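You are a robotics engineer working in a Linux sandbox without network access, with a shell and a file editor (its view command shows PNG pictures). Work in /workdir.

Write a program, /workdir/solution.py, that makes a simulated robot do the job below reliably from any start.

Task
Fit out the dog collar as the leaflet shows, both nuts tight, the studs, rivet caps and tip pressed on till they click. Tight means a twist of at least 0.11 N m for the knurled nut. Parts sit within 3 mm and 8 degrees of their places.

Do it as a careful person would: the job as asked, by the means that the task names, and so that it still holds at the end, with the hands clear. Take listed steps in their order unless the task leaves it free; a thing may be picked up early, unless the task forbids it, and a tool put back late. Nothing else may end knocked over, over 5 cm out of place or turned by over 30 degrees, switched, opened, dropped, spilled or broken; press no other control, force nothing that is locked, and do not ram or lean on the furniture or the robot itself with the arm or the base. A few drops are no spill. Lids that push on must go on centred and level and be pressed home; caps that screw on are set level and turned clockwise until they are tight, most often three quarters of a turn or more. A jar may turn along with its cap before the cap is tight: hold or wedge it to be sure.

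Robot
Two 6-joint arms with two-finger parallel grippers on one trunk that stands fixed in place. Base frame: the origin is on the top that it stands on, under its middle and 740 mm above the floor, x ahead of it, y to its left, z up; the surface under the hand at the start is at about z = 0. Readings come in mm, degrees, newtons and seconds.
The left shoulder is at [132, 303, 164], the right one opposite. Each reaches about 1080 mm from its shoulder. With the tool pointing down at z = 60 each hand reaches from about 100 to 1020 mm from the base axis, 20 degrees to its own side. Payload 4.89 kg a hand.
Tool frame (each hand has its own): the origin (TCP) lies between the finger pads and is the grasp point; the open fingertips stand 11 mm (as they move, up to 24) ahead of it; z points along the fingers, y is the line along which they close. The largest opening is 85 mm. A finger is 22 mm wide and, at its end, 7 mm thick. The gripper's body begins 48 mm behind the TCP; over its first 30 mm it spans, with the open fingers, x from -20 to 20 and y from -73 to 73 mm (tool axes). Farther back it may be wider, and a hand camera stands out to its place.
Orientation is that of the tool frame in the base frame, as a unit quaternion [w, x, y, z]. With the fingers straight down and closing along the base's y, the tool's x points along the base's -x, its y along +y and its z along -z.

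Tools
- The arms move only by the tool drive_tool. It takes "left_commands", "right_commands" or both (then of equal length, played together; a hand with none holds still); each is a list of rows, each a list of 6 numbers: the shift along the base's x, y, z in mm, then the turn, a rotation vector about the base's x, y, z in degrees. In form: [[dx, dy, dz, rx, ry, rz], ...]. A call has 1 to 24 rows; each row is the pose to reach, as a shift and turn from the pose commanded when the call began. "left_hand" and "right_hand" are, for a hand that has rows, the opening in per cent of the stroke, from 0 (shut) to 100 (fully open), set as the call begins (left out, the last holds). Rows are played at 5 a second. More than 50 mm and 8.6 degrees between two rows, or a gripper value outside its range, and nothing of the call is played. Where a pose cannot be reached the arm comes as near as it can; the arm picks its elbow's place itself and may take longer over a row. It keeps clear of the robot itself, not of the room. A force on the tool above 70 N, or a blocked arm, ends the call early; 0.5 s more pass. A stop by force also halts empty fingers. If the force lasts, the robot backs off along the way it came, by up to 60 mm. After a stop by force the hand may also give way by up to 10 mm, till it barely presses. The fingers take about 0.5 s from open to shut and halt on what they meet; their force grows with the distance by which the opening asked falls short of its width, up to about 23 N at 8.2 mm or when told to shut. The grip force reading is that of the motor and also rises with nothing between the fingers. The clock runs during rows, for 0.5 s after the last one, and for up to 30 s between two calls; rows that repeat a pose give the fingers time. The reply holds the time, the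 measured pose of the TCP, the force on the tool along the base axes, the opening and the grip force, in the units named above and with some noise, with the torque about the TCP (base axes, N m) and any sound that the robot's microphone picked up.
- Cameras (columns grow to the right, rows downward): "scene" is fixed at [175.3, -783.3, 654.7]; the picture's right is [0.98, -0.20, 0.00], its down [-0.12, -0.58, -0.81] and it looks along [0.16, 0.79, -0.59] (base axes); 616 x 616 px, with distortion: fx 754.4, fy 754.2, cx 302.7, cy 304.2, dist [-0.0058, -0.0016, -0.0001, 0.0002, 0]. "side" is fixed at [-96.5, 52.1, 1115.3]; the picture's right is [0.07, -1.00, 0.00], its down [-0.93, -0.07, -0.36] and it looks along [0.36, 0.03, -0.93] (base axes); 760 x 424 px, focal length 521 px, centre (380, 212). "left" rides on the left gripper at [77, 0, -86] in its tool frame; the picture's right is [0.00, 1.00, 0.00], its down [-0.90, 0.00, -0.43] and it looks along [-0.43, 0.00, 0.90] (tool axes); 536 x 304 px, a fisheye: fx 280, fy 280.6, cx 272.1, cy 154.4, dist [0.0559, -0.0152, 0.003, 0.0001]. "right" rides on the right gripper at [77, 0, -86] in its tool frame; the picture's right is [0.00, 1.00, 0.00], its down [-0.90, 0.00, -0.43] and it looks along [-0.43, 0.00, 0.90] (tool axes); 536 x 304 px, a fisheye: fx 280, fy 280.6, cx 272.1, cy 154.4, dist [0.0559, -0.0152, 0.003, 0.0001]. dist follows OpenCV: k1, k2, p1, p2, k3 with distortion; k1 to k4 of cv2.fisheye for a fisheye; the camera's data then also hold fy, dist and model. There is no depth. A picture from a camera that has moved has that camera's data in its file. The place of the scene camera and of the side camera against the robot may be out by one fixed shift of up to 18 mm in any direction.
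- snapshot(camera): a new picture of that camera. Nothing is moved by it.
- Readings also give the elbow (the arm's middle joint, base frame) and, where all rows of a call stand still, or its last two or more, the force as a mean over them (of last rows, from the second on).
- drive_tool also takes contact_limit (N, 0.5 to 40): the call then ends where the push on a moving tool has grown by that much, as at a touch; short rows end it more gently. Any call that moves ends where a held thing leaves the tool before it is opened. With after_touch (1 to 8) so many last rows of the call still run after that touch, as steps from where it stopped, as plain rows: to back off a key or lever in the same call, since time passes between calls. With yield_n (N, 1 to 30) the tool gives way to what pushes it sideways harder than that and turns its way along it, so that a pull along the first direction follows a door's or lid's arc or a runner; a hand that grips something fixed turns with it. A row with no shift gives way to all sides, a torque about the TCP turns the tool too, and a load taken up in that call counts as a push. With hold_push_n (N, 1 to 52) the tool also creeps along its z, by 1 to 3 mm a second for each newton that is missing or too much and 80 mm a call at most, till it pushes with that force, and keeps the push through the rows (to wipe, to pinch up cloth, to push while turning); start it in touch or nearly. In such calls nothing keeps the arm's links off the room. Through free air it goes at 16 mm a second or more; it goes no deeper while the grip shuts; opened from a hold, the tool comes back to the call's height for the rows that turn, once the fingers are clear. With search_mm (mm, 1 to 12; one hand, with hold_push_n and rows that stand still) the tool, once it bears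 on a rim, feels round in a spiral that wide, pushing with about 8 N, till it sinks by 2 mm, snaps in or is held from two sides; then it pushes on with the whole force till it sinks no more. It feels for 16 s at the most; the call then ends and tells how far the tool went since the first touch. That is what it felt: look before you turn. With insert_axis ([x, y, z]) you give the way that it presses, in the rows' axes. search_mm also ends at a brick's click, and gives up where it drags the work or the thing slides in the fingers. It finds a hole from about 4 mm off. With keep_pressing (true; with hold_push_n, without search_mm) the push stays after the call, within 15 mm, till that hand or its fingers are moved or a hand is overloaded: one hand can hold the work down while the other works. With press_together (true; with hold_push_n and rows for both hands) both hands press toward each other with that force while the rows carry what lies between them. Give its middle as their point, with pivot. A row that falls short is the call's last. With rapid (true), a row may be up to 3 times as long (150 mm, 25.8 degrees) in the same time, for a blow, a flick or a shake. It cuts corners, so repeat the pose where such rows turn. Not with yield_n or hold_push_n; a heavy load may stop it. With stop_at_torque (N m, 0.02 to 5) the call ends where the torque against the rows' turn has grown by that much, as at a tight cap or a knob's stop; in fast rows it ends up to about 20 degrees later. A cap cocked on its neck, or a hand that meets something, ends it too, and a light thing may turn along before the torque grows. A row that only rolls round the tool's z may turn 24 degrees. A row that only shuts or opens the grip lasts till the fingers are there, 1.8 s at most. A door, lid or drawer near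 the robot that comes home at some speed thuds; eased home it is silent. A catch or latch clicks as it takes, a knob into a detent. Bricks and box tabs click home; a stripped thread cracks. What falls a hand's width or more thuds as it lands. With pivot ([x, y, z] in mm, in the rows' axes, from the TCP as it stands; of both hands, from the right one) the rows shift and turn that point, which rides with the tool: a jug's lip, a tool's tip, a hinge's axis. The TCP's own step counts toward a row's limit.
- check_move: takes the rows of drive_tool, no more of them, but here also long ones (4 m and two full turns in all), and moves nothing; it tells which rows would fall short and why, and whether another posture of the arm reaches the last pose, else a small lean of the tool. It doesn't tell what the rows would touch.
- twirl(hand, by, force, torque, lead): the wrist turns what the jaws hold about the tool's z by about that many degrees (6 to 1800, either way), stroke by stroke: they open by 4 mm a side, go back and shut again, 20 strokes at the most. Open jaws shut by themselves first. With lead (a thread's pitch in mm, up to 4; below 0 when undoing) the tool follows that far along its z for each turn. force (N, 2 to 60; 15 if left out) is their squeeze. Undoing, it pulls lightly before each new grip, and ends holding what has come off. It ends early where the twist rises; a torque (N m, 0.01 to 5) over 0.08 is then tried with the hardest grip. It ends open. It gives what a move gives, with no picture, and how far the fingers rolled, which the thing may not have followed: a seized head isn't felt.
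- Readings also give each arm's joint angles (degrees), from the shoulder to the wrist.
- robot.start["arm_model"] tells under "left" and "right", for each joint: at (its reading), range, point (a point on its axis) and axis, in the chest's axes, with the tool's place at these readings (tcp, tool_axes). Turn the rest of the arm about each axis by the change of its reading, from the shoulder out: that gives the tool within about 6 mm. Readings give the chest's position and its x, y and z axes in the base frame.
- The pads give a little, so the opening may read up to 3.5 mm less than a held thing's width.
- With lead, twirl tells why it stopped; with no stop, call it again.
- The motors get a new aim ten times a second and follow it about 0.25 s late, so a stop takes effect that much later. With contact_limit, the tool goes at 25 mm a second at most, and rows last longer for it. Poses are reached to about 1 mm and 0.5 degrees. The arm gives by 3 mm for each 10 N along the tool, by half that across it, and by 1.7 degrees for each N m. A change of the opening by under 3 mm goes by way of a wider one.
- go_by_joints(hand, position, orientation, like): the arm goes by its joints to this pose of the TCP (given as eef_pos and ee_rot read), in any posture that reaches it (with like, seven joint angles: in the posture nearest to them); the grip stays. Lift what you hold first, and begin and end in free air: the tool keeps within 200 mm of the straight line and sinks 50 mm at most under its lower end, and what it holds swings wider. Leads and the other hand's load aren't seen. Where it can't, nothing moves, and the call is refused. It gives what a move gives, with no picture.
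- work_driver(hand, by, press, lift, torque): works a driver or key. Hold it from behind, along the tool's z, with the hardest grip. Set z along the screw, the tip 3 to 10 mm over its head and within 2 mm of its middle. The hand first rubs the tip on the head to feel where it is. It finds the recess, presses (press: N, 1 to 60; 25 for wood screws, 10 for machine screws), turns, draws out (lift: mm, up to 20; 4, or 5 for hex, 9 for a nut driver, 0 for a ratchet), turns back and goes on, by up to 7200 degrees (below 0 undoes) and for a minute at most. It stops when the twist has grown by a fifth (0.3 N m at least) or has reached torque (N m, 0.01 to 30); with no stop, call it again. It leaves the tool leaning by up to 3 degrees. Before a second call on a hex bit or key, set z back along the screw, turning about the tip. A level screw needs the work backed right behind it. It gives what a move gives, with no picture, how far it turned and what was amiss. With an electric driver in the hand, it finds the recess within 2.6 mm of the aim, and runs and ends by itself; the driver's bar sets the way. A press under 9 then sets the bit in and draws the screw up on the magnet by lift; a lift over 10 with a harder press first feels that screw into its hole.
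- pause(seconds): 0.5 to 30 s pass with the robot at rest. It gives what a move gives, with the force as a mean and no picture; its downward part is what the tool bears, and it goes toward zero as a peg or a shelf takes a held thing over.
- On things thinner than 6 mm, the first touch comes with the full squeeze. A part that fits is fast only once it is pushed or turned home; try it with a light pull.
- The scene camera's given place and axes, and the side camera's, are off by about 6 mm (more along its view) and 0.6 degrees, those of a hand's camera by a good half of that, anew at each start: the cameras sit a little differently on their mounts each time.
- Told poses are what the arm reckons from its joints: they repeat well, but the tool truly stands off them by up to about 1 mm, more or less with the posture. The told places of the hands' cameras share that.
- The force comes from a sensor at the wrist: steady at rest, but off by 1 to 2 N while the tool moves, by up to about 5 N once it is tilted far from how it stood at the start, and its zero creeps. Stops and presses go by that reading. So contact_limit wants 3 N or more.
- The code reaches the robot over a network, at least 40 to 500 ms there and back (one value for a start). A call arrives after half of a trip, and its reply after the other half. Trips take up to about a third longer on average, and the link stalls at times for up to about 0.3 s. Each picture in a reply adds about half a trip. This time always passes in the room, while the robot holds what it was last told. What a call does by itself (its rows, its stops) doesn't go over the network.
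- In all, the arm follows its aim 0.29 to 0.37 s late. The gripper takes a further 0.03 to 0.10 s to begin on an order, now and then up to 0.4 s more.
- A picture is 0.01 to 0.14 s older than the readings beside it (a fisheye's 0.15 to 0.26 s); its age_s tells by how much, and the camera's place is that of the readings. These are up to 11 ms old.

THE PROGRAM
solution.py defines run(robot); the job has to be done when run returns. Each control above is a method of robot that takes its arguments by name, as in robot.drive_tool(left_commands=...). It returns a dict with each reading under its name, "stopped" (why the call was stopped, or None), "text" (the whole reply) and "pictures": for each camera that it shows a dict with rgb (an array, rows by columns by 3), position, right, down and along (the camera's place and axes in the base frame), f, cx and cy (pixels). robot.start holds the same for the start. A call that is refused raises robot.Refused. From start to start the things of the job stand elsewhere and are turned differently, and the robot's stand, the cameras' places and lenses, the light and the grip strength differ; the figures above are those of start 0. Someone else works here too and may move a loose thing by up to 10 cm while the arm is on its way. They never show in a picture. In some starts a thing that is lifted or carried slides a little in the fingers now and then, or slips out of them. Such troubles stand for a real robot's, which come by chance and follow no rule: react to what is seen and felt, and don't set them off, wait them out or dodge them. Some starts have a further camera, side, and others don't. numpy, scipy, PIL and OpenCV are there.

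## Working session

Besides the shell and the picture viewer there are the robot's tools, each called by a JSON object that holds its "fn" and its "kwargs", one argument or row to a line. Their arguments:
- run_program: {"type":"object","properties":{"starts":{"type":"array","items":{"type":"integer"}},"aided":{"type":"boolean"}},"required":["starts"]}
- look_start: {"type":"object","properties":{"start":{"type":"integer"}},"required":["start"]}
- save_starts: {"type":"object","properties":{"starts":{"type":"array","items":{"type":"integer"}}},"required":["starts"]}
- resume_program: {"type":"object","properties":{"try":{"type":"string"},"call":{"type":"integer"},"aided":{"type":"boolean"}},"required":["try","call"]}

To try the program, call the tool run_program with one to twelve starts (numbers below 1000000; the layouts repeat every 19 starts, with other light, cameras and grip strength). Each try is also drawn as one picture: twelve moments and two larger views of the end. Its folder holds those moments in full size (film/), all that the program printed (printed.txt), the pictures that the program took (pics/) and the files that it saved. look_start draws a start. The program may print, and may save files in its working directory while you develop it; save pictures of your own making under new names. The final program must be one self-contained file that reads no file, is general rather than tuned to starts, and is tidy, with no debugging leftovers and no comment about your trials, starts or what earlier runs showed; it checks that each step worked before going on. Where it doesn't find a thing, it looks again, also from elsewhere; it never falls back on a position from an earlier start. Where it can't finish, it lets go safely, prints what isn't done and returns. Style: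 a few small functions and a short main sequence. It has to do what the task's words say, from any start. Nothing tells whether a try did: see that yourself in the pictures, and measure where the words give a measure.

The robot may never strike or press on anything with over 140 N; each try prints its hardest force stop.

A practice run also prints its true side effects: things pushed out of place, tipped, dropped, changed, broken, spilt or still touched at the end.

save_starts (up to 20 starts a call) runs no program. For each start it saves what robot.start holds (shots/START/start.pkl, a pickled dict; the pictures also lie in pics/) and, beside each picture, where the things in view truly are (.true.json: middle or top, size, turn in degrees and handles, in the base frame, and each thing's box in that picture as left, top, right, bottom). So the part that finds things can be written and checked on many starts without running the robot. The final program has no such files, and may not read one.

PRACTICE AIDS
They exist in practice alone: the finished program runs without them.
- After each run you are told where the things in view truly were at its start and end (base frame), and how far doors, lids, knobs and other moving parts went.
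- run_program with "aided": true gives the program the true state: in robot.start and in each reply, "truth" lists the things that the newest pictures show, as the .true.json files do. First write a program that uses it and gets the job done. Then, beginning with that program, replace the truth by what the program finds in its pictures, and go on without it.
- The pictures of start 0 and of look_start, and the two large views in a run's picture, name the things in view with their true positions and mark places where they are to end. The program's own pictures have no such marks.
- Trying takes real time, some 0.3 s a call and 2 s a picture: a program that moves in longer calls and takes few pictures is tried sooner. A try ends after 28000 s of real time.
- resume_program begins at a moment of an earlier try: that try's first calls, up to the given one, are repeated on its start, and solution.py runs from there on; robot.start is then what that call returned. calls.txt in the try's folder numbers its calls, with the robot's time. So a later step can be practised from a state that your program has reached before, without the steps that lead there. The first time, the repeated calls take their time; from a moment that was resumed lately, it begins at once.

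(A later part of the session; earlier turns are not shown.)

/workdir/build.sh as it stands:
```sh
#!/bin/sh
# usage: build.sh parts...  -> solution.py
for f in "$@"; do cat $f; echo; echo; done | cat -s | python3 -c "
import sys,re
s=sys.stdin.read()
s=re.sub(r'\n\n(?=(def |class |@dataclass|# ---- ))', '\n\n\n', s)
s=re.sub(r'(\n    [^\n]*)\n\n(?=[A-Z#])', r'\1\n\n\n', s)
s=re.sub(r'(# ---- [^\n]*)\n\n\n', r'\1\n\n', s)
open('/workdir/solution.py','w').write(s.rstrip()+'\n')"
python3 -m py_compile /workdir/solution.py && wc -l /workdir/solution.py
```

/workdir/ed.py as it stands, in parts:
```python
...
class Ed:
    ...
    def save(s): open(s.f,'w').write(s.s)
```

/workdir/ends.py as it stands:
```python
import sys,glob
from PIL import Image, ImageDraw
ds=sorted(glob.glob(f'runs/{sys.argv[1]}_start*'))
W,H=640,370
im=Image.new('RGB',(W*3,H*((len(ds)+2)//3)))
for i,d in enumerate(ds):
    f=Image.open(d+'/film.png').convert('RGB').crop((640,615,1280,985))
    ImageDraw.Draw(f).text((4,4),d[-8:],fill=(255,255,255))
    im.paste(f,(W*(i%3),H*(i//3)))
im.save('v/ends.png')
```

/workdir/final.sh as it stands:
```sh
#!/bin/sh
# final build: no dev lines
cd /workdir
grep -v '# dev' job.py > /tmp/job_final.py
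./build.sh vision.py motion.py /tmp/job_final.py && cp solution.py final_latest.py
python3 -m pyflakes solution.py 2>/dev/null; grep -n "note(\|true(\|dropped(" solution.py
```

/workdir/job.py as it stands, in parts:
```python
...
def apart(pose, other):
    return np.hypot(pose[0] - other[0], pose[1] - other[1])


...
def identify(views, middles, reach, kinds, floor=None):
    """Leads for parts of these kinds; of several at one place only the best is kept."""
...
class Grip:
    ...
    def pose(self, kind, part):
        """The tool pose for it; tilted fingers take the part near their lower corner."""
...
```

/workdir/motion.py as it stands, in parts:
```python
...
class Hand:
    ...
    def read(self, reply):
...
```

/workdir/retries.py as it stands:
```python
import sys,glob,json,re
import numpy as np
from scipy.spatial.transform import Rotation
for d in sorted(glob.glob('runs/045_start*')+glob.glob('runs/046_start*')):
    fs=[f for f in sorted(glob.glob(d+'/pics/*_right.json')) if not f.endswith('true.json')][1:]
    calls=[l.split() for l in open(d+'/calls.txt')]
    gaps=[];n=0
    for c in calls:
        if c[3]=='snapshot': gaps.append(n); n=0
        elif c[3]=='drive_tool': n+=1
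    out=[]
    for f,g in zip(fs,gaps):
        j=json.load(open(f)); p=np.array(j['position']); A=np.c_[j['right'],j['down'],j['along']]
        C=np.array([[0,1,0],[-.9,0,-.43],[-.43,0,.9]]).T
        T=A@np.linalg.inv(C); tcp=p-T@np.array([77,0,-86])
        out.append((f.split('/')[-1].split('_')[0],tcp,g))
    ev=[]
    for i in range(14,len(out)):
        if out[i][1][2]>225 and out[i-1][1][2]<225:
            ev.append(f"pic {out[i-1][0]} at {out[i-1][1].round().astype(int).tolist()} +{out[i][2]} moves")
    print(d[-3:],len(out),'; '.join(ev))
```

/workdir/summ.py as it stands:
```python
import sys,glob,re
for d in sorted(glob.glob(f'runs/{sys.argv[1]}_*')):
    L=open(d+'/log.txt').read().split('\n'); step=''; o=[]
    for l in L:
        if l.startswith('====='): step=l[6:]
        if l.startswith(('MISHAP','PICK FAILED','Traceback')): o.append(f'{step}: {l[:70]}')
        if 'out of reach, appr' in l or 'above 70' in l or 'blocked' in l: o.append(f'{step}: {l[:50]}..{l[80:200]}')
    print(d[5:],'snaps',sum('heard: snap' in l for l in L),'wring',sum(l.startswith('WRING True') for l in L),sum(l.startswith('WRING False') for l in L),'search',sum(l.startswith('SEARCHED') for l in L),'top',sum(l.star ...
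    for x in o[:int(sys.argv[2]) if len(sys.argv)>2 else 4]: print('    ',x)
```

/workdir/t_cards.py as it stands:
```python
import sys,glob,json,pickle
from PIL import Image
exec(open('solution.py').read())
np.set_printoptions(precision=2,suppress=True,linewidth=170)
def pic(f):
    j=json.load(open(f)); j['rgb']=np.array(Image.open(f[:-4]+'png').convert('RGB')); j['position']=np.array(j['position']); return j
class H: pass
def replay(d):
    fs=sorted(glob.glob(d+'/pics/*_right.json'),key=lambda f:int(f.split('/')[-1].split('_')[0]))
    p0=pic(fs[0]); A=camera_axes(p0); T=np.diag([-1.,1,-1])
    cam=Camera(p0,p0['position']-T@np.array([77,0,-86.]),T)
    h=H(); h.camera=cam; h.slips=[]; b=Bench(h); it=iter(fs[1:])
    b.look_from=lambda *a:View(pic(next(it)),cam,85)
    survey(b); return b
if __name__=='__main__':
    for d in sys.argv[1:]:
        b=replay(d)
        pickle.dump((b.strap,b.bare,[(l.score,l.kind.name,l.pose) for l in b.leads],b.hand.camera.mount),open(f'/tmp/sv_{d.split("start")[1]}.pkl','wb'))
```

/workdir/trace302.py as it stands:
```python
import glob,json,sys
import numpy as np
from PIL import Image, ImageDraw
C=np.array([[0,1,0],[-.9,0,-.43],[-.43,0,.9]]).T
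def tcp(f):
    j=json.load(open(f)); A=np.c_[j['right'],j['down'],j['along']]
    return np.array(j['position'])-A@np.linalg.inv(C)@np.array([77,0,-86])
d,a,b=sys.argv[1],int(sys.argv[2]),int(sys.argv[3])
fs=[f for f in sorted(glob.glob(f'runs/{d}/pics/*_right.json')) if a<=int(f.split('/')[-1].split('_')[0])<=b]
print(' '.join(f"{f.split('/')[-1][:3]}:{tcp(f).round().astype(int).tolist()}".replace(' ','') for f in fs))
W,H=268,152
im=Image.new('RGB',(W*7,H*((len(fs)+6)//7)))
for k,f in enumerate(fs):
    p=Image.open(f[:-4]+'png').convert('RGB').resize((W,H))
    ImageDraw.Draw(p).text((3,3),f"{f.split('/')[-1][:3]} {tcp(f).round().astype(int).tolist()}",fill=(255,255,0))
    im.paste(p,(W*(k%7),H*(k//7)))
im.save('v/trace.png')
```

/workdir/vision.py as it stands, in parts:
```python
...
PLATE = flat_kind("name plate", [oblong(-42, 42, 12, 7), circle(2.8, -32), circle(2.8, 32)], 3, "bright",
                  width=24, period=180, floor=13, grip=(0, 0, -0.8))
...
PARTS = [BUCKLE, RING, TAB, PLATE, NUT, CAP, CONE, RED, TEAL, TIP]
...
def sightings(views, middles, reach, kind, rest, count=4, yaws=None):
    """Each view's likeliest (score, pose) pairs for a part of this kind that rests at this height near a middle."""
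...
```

```bash
cd /workdir; cp solution.py final_047.py; for d in runs/047_start*; do echo -n "${d##*start}:[$(cat $d/printed.txt | head -3)] "; done; echo; python3 ends.py 047; sed -i "s#glob.glob('runs/045_start\*')+glob.glob('runs/046_start\*')#glob.glob(f'runs/{sys.argv[1]}_start*')#" retries.py; python3 retries.py 047; python3 trace302.py 047_start315 1 900 | tr ' ' '\n' | tail -n +14 | tr '\n' ' '; grep -v "drive_tool$\|snapshot$\|check_move$" runs/047_start315/calls.txt | head
```

```text
302:[] 307:[] 308:[] 309:[] 310:[] 311:[] 312:[] 313:[] 314:[] 315:[] 316:[] 317:[] 
302 81 pic 454 at [483, 112, 53] +1 moves
307 79 
308 77 
309 88 
310 100 pic 297 at [394, -115, 63] +1 moves
311 84 pic 294 at [484, 100, 53] +1 moves
312 82 
313 85 
314 104 pic 100 at [315, 198, 114] +1 moves; pic 447 at [302, -196, 51] +1 moves
315 94 pic 103 at [397, 183, 64] +2 moves; pic 433 at [208, -332, 52] +1 moves
316 119 pic 328 at [395, -63, 66] +3 moves; pic 654 at [171, -199, 53] +5 moves
317 79 
047:[246,257,127] 052:[246,258,60] 058:[397,238,61] 065:[397,238,87] 070:[249,199,126] 075:[249,199,58] 081:[398,134,60] 088:[397,135,85] 093:[282,118,129] 097:[281,117,63] 103:[397,183,64] 109:[321,100,249] 114:[258,37,118] 116:[240,-31,117] 121:[277,32,51] 137:[239,6,118] 139:[238,-64,117] 159:[204,-4,118] 161:[204,-74,118] 166:[205,2,51] 173:[397,183,65] 180:[397,182,95] 184:[339,77,120] 188:[339,77,53] 195:[397,205,67] 250:[397,205,102] 253:[397,238,64] 258:[398,239,64] 262:[398,135,63] 267:[397,134,63] 273:[503,174,120] 278:[504,173,53] 284:[397,161,67] 337:[397,162,103] 340:[397,238,64] 344:[397,135,63] 349:[397,135,63] 354:[397,134,63] 360:[227,114,130] 364:[225,115,63] 369:[397,-31,64] 376:[397,-31,90] 382:[469,-131,120] 387:[471,-132,54] 392:[397,2,67] 399:[397,3,95] 404:[300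,-22,121] 408:[300,-23,53] 413:[397,-61,67] 420:[397,-61,96] 426:[234,-324,112] 433:[208,-332,52] 435:[331,-310,249] 448:[266,-394,112] 461:[246,-414,52] 466:[397,98,68] 473:[397,119,90] 477:[277,-152,120] 481:[278,-152,53] 486:[397,64,68] 492:[397,64,93] 582:[236,-233,118] 672:[217,-234,53] 677:[397,33,68] 683:[397,46,92] 708:[107,-167,120] 738:[104,-166,53] 743:[397,-87,67] 749:[397,-87,91] 753:[282,-89,120] 757:[280,-89,53] 762:[397,-124,66] 769:[397,-123,92] 773:[245,-83,121] 777:[245,-83,53] 782:[397,-155,67] 788:[397,-155,90] 792:[259,-184,118] 797:[258,-196,52] 803:[396,-245,62] 811:[397,-246,87] 
```

View /workdir/v/ends.png

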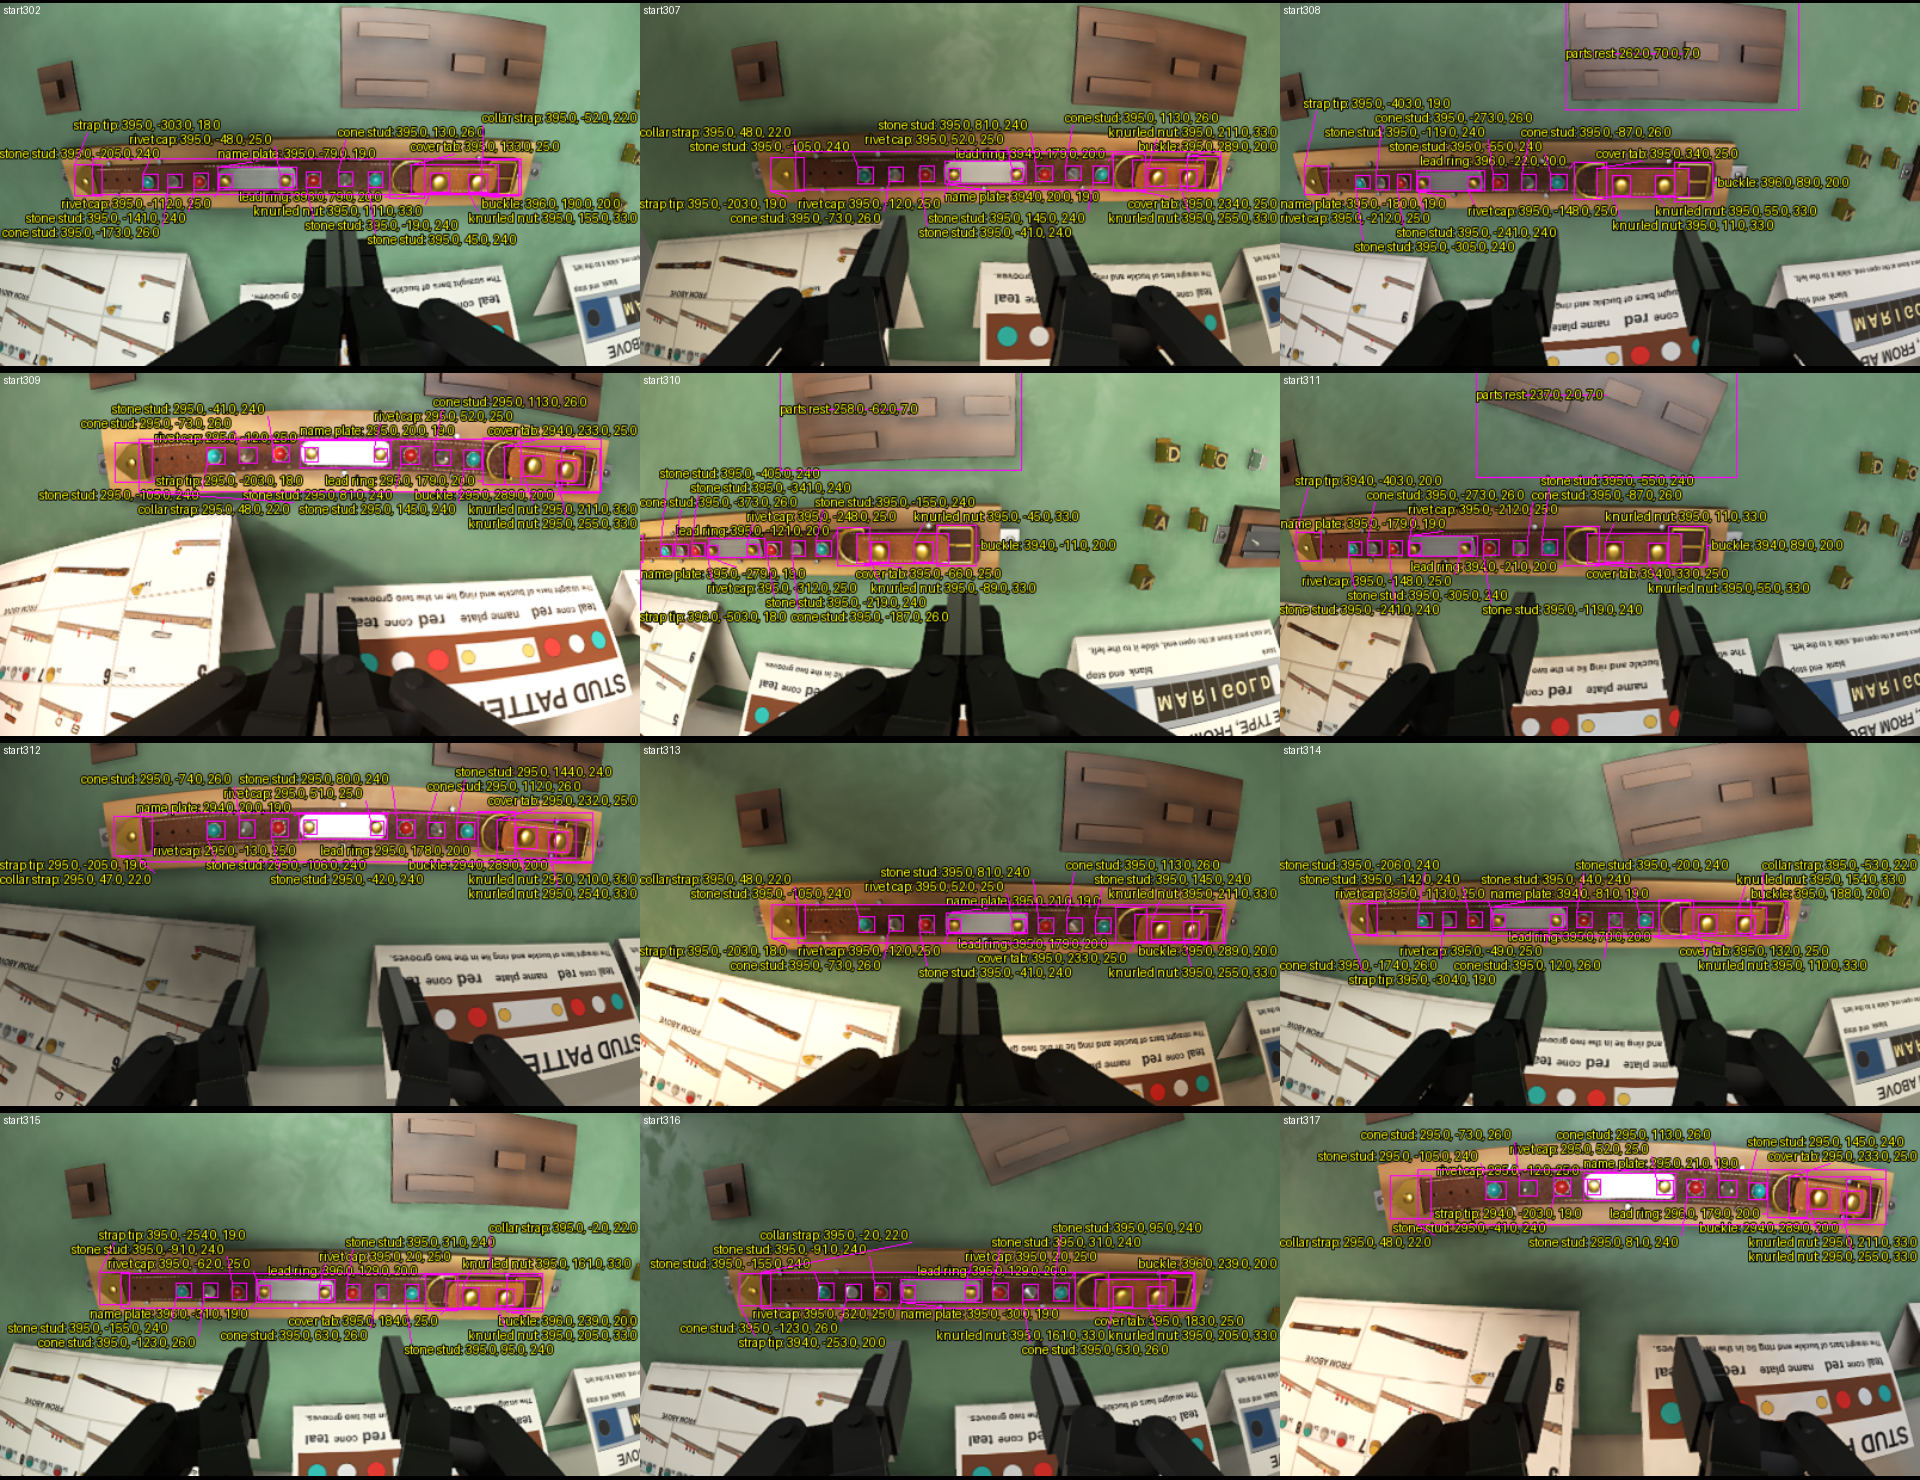

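```bash
cd /workdir; python3 trace302.py 047_start315 93 180 >/dev/null; cp v/trace.png v/t315.png; sed -n 120,160p runs/047_start315/calls.txt | awk '{printf "%s:%s:%s ",$1,$2,substr($4,1,2)}'; echo; python3 trace302.py 047_start310 292 400 >/dev/null; cp v/trace.png v/t310.png;  python3 trace302.py 047_start314 85 135 >/dev/null; cp v/trace.png v/t314.png; python3 trace302.py 047_start316 320 375 >/dev/null; cp v/trace.png v/t316.png; python3 trace302.py 047_start316 654 730 >/dev/null; python3 - <<'E'
from PIL import Image
ims=[Image.open(f'/workdir/v/{n}.png') for n in('t315','t310','t314','t316','trace')]
im=Image.new('RGB',(ims[0].width,sum(i.height+12 for i in ims)),(255,255,255));y=0
for i in ims: im.paste(i,(0,y)); y+=i.height+12
im.save('/workdir/v/tr.png'); print(im.size)
E
```

```text
120:223.7:dr 121:225.3:dr 122:225.6:ch 123:225.9:ch 124:227.5:dr 125:231.5:dr 126:232.9:dr 127:234.3:dr 128:236.2:dr 129:237.3:dr 130:237.5:ch 131:239.2:dr 132:239.4:sn 133:243.6:dr 134:244.0:sn 135:245.4:ch 136:247.3:dr 137:251.2:dr 138:251.4:sn 139:254.5:dr 140:255.8:dr 141:257.1:dr 142:258.8:dr 143:263.5:dr 144:263.8:sn 145:265.8:dr 146:269.0:dr 147:270.3:dr 148:272.2:dr 149:273.7:dr 150:274.0:sn 151:275.4:dr 152:275.7:ch 153:280.0:dr 154:280.2:sn 155:280.7:ch 156:282.0:dr 157:285.9:dr 158:286.1:sn 159:289.7:dr 160:291.0:dr 
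(1876, 1884)
```

View /workdir/v/tr.png

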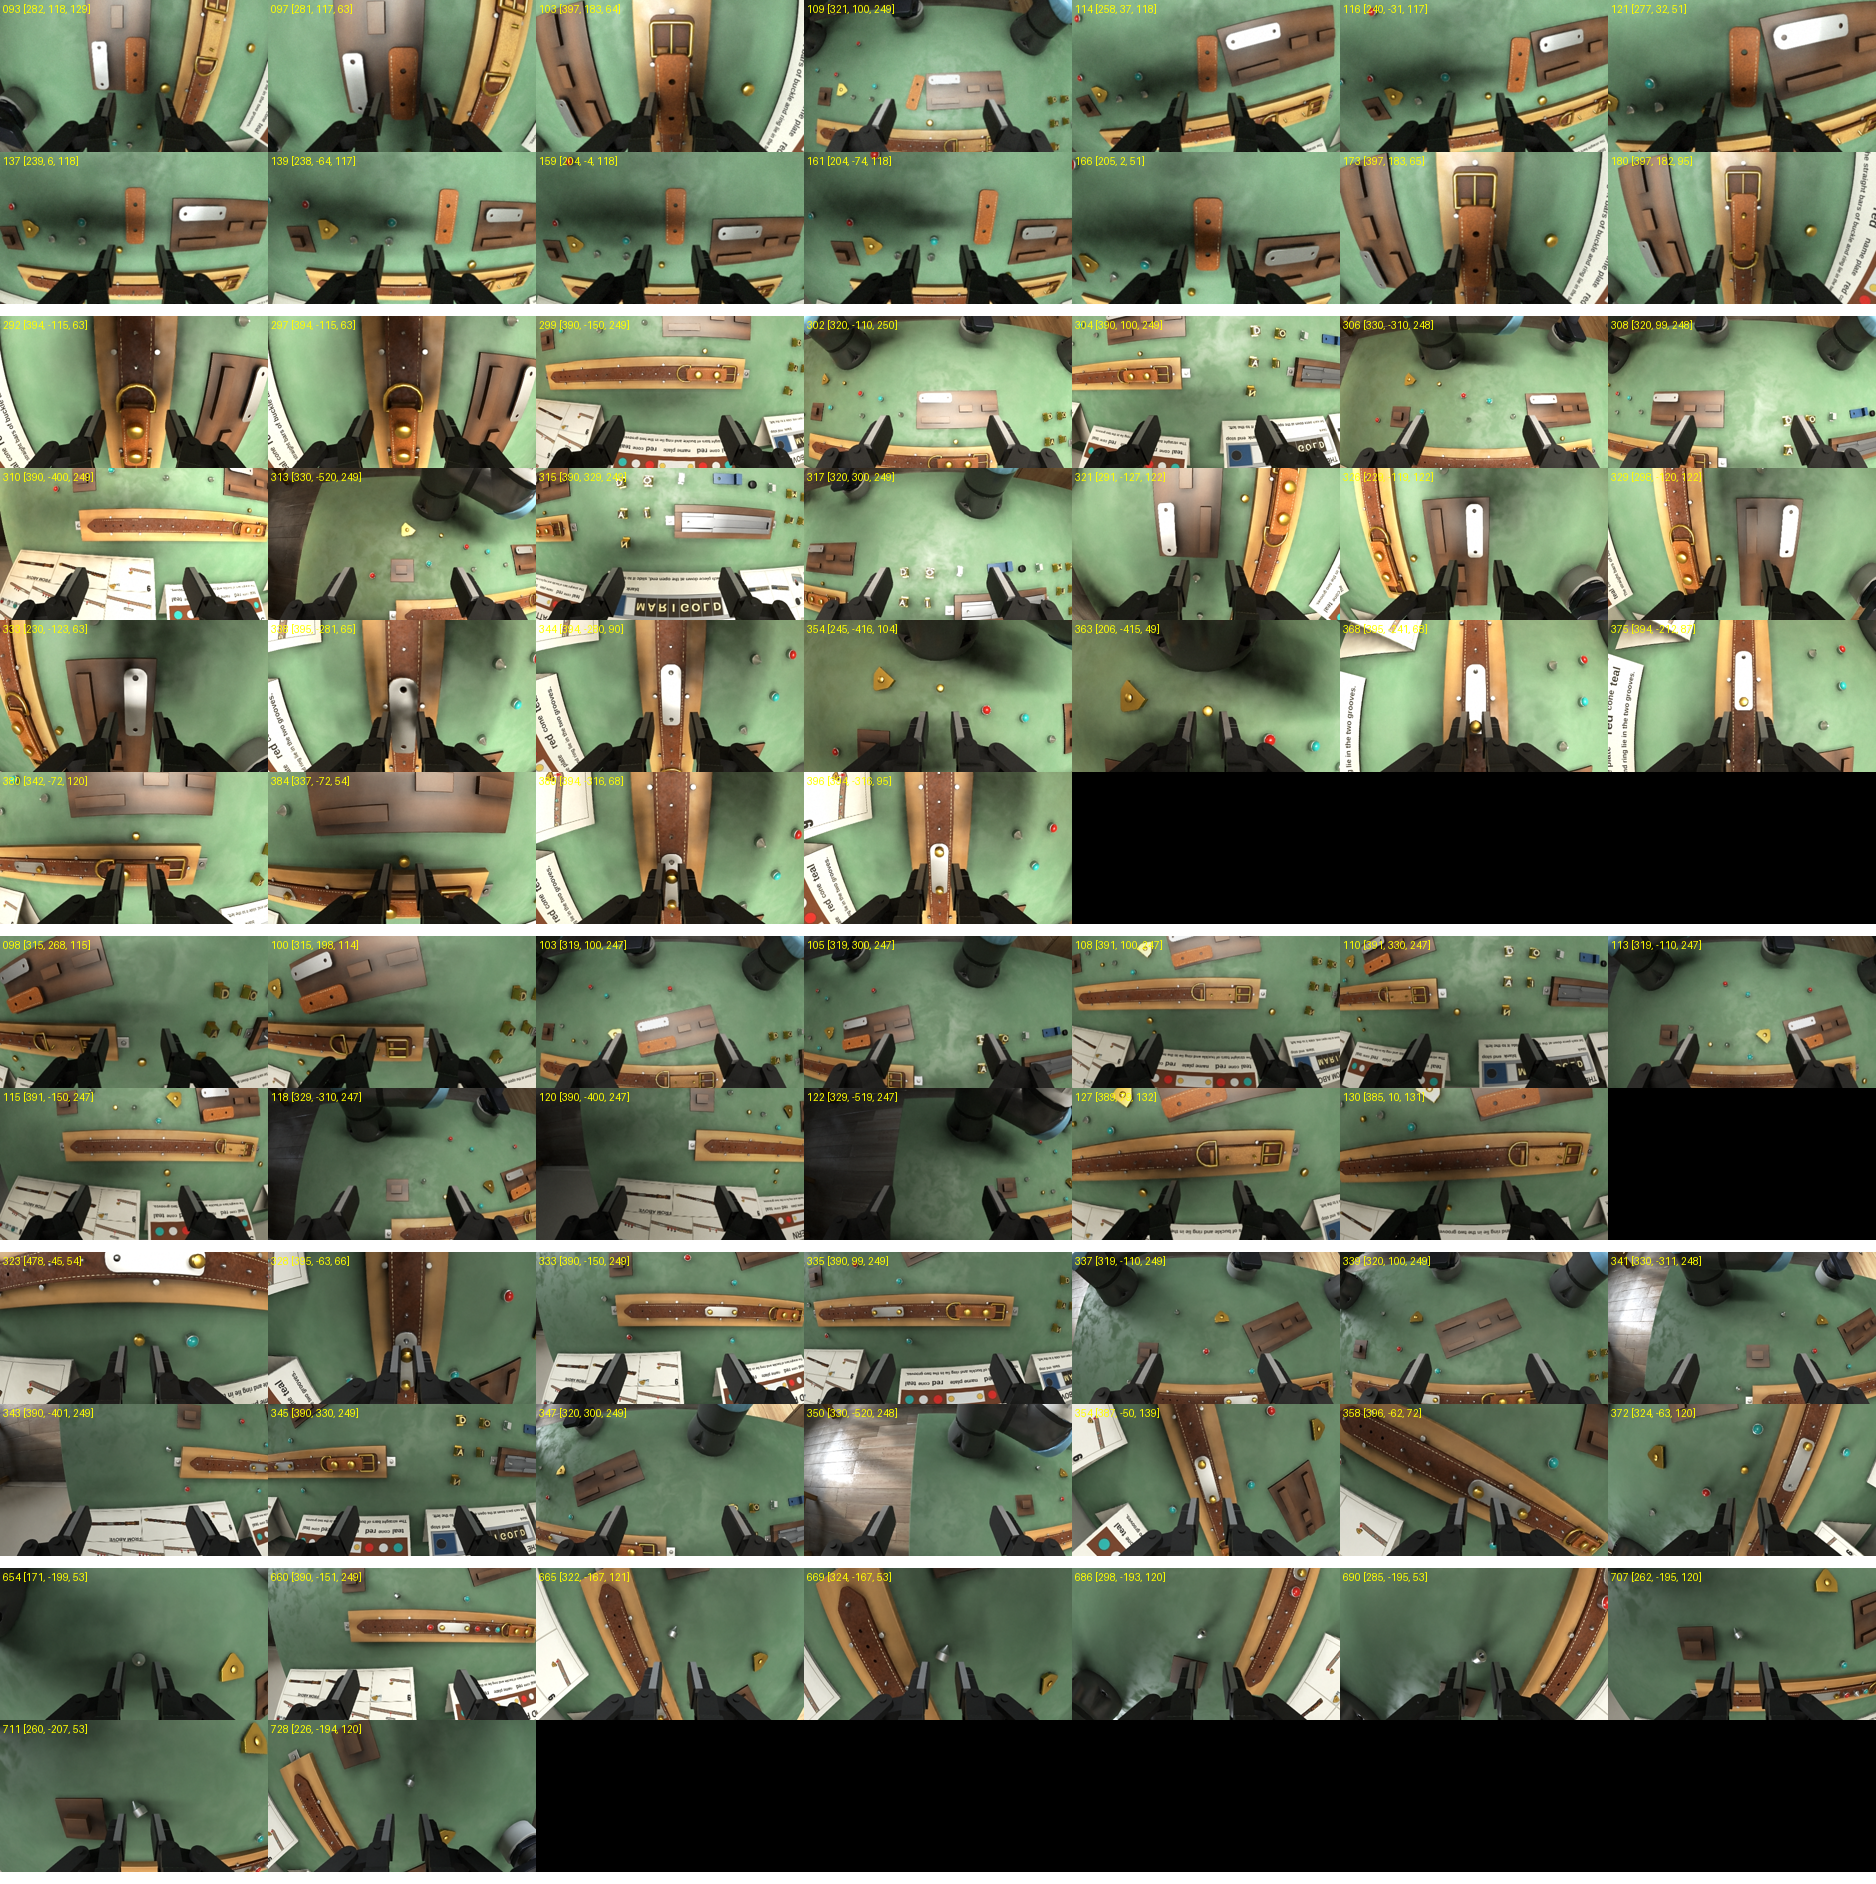

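```bash
cd /workdir; cat > t_310.py <<'E'
import sys
src=open('t_cards.py').read().split("if __name__")[0].replace("solution.py",sys.argv[1])
exec(src)
b=replay('runs/047_start310')
views=[v for _,v in b.surveyed]
print(sys.argv[1],[(l.kind.name,round(float(l.score),2),l.pose[:2].round().tolist()) for l in identify(views,[v.focus for v in views],270,PARTS) if apart(l.pose,(250,-122))<60])
print([(round(float(s),2),p[:4].round().tolist()) for s,p in sightings(views,[v.focus for v in views],270,PLATE,13)[:6]])
E
python3 t_310.py final_045.py & python3 t_310.py final_047.py; wait; ./build.sh vision.py motion.py job.py debug.py
```

```text
final_045.py [('name plate', 0.86, [233.0, -123.0]), ('cover tab', 0.49, [287.0, -122.0]), ('buckle', 0.1, [290.0, -162.0])]
[(0.88, [233.0, -123.0, 13.0, 90.0]), (0.81, [231.0, -122.0, 13.0, 90.0]), (0.46, [233.0, -108.0, 13.0, 90.0]), (0.43, [231.0, -107.0, 13.0, 90.0]), (0.42, [233.0, -138.0, 13.0, 90.0]), (0.37, [233.0, -137.0, 13.0, 90.0])]
final_047.py [('name plate', 0.86, [233.0, -123.0]), ('cover tab', 0.49, [287.0, -122.0]), ('buckle', 0.1, [290.0, -162.0])]
[(0.88, [233.0, -123.0, 13.0, 90.0]), (0.81, [231.0, -122.0, 13.0, 90.0]), (0.46, [233.0, -108.0, 13.0, 90.0]), (0.43, [231.0, -107.0, 13.0, 90.0]), (0.42, [233.0, -138.0, 13.0, 90.0]), (0.37, [233.0, -137.0, 13.0, 90.0])]
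1393 /workdir/solution.py
```

{"fn": "run_program", "kwargs": {
  "starts": [315]
}}

```text
start 315: the program ran to its end; ended at 1021 s after 694 calls; force stops 0; side effects: none; picture: runs/048_start315/film.png
truly, at the start (base frame, mm): buckle middle [244.0, 258.0, 16.0], turned -87.0 degrees; lead ring middle [247.0, 194.0, 16.0], turned -87.0 degrees; cover tab middle [279.0, 118.0, 16.0], turned -87.0 degrees; name plate middle [223.0, 115.0, 15.0], turned -87.0 degrees; knurled nut middle [501.0, 173.0, 5.0], turned -89.0 degrees; rivet cap middle [467.0, -131.0, 5.0], turned -153.0 degrees; knurled nut middle [336.0, 77.0, 5.0], turned -116.0 degrees; rivet cap middle [297.0, -23.0, 5.0], turned -107.0 degrees; stone stud middle [242.0, -83.0, 7.0], turned 30.0 degrees; cone stud middle [276.0, -151.0, 9.0], turned -103.0 degrees; stone stud middle [100.0, -167.0, 7.0], turned -11.0 degrees; stone stud middle [207.0, -233.0, 7.0], turned -143.0 degrees; cone stud middle [278.0, -89.0, 9.0], turned -140.0 degrees; stone stud middle [190.0, -336.0, 7.0], turned -62.0 degrees; strap tip middle [256.0, -197.0, 5.0], turned 87.0 degrees; leaflet middle [602.0, -307.0, 133.0], turned -91.0 degrees
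truly, at the end (base frame, mm): buckle middle [394.0, 239.0, 20.0], turned -90.0 degrees; lead ring middle [395.0, 129.0, 20.0], turned -89.0 degrees; cover tab middle [395.0, 183.0, 25.0], turned -90.0 degrees; name plate middle [395.0, -29.0, 19.0], turned -90.0 degrees; knurled nut middle [395.0, 161.0, 33.0], turned 20.0 degrees; rivet cap middle [395.0, 2.0, 25.0], turned -121.0 degrees; knurled nut middle [396.0, 205.0, 33.0], turned -5.0 degrees; rivet cap middle [395.0, -62.0, 25.0], turned -18.0 degrees; stone stud middle [395.0, 95.0, 24.0], turned 120.0 degrees; cone stud middle [395.0, 63.0, 26.0], turned 19.0 degrees; stone stud middle [395.0, 31.0, 24.0], turned 78.0 degrees; stone stud middle [395.0, -91.0, 24.0], turned -53.0 degrees; cone stud middle [395.0, -123.0, 26.0], turned -50.0 degrees; stone stud middle [395.0, -155.0, 24.0], turned 13.0 degrees; strap tip middle [395.0, -253.0, 19.0], turned -90.0 degrees; collar strap middle [395.0, -2.0, 22.0], turned -90.0 degrees
real 846 from 14:32:41
```

```bash
cd /workdir; cp final_047.py solution.py; python3 - <<'E'
L=[l.split() for l in open('runs/047_start315/calls.txt')]
t=0;o=[]
for l in L:
    d=float(l[1])-t; t=float(l[1])
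    if l[3]=='snapshot': o.append(f'|{l[0]}|')
    elif l[3]=='drive_tool': o.append(f'{d:.1f}')
s=' '.join(o); i=s.index('|',s.index('|9') ); print(s[s.index('|8'):][:1100])
E
grep -n "kind.radius + 5" job.py; python3 summ.py 048 2>/dev/null | head -20; grep -n "AGAIN\|left the tool" runs/048_start315/log.txt | cut -c1-150 | head
```

```text
|8| 3.2 |10| 3.2 |12| 3.3 |14| 2.9 |16| 2.2 |18| 2.3 |20| 2.2 |22| 2.2 |24| 2.8 |26| 3.8 |28| 5.8 1.5 |31| 20.4 5.7 1.9 |36| 1.3 3.9 |40| 2.9 1.3 1.7 2.5 |45| 2.4 3.1 1.3 1.9 1.5 |51| 1.3 1.9 |55| 1.3 3.9 |59| 2.7 1.3 1.7 2.5 |64| 2.2 3.3 1.3 1.9 1.5 |70| 1.5 1.9 |74| 1.3 3.9 |78| 2.8 1.4 1.6 2.4 |83| 4.0 2.7 |88| 3.9 2.6 |92| 4.0 |94| 1.8 3.9 |98| 3.2 1.3 1.3 1.7 1.9 4.8 2.4 1.9 1.1 1.7 |112| 4.1 |114| 1.9 3.9 2.7 1.4 1.4 1.6 1.6 4.0 1.4 1.4 1.9 1.1 1.7 |132| 4.2 |134| 1.9 3.9 |138| 3.1 1.3 1.3 1.7 4.7 |144| 2.0 3.2 1.3 1.9 1.5 |150| 1.4 4.3 |154| 1.3 3.9 |158| 3.6 1.3 1.7 5.7 1.2 |164| 1.7 2.6 3.3 1.3 3.5 1.3 3.3 1.3 3.5 1.4 3.3 1.3 3.5 1.2 3.4 1.2 3.6 1.3 3.3 1.3 3.5 1.3 3.3 1.3 3.5 1.3 3.3 1.3 3.5 1.3 3.3 1.3 3.5 1.3 2.5 1.8 2.9 1.3 1.3 2.9 1.8 1.9 1.3 1.0 2.9 1.3 1.9 1.3 |213| 5.9 1.5 |216| 5.5 1.3 1.4 1.6 |221| 6.0 2.5 |224| 5.5 1.3 1.4 1.7 |229| 1.5 3.9 5.3 |234| 1.1 1.3 3.8 |239| 3.7 1.3 1.7 5.7 1.3 |245| 1.7 2.4 3.3 1.8 3.5 1.3 3.2 1.3 3.6 1.3 3.3 1.3 3.6 1.2 3.4 1.3 3.5 1.5 3.2 1.4 3.5 1.7 3.4 1.3 3.5 1.3 3.3 1.4 3.6 1.2 3.3 1.4 3.5 1.3 2.6 1.7 2.9 1.3 1.1 2.9 1.3 2.0 1.3 1
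530:            bench.leads, bench.missed = [lead for lead in bench.leads if apart(lead.pose, pose) > kind.radius + 5], []
048_start315 snaps 9 wring 4 0 search 2 top 0 again 2 down 2
     rivet cap -2: PICK FAILED no rivet cap is there [468.6, -131.61, 0.0, 0.0, 0.0]
     cone stud -63: MISHAP the part slipped out of the fingers
372:AGAIN ['0.86 [492. -78.   0.]', '0.66 [299. -22.   0.]', '0.33 [ 469. -132.    0.]', '0.14 [280.  88.   5.]']
473:  #341 683.4 18 r [332.3, 45.5, 71.9] 83 F [-0.6, 0.2, -0.5] Mz -0.04 w 0.0 32.5 stopped in row 15 (right hand): the held thing left the tool; the
480:AGAIN ['0.40 [280. -89.   0.]', '0.37 [298. -48.   0.]', '0.14 [336.  76.   0.]']
```

```bash
cd /workdir; python3 - <<'E'
s=open('job.py').read()
a='''            bench.leads, bench.missed = [lead for lead in bench.leads if apart(lead.pose, pose) > kind.radius + 5], []
'''
b='''            bench.leads = [lead for lead in bench.leads if apart(lead.pose, pose) > min(kind.radius + 5, 45)]
            bench.missed = []
'''
assert s.count(a)==1; open('job.py','w').write(s.replace(a,b))
E
./final.sh; diff final_047.py solution.py; grep -n "open(\|pickle\|truth\|# dev" solution.py
```

```text
1320 /workdir/solution.py
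1069c1069,1070
<             bench.leads, bench.missed = [lead for lead in bench.leads if apart(lead.pose, pose) > kind.radius + 5], []
---
>             bench.leads = [lead for lead in bench.leads if apart(lead.pose, pose) > min(kind.radius + 5, 45)]
>             bench.missed = []
```

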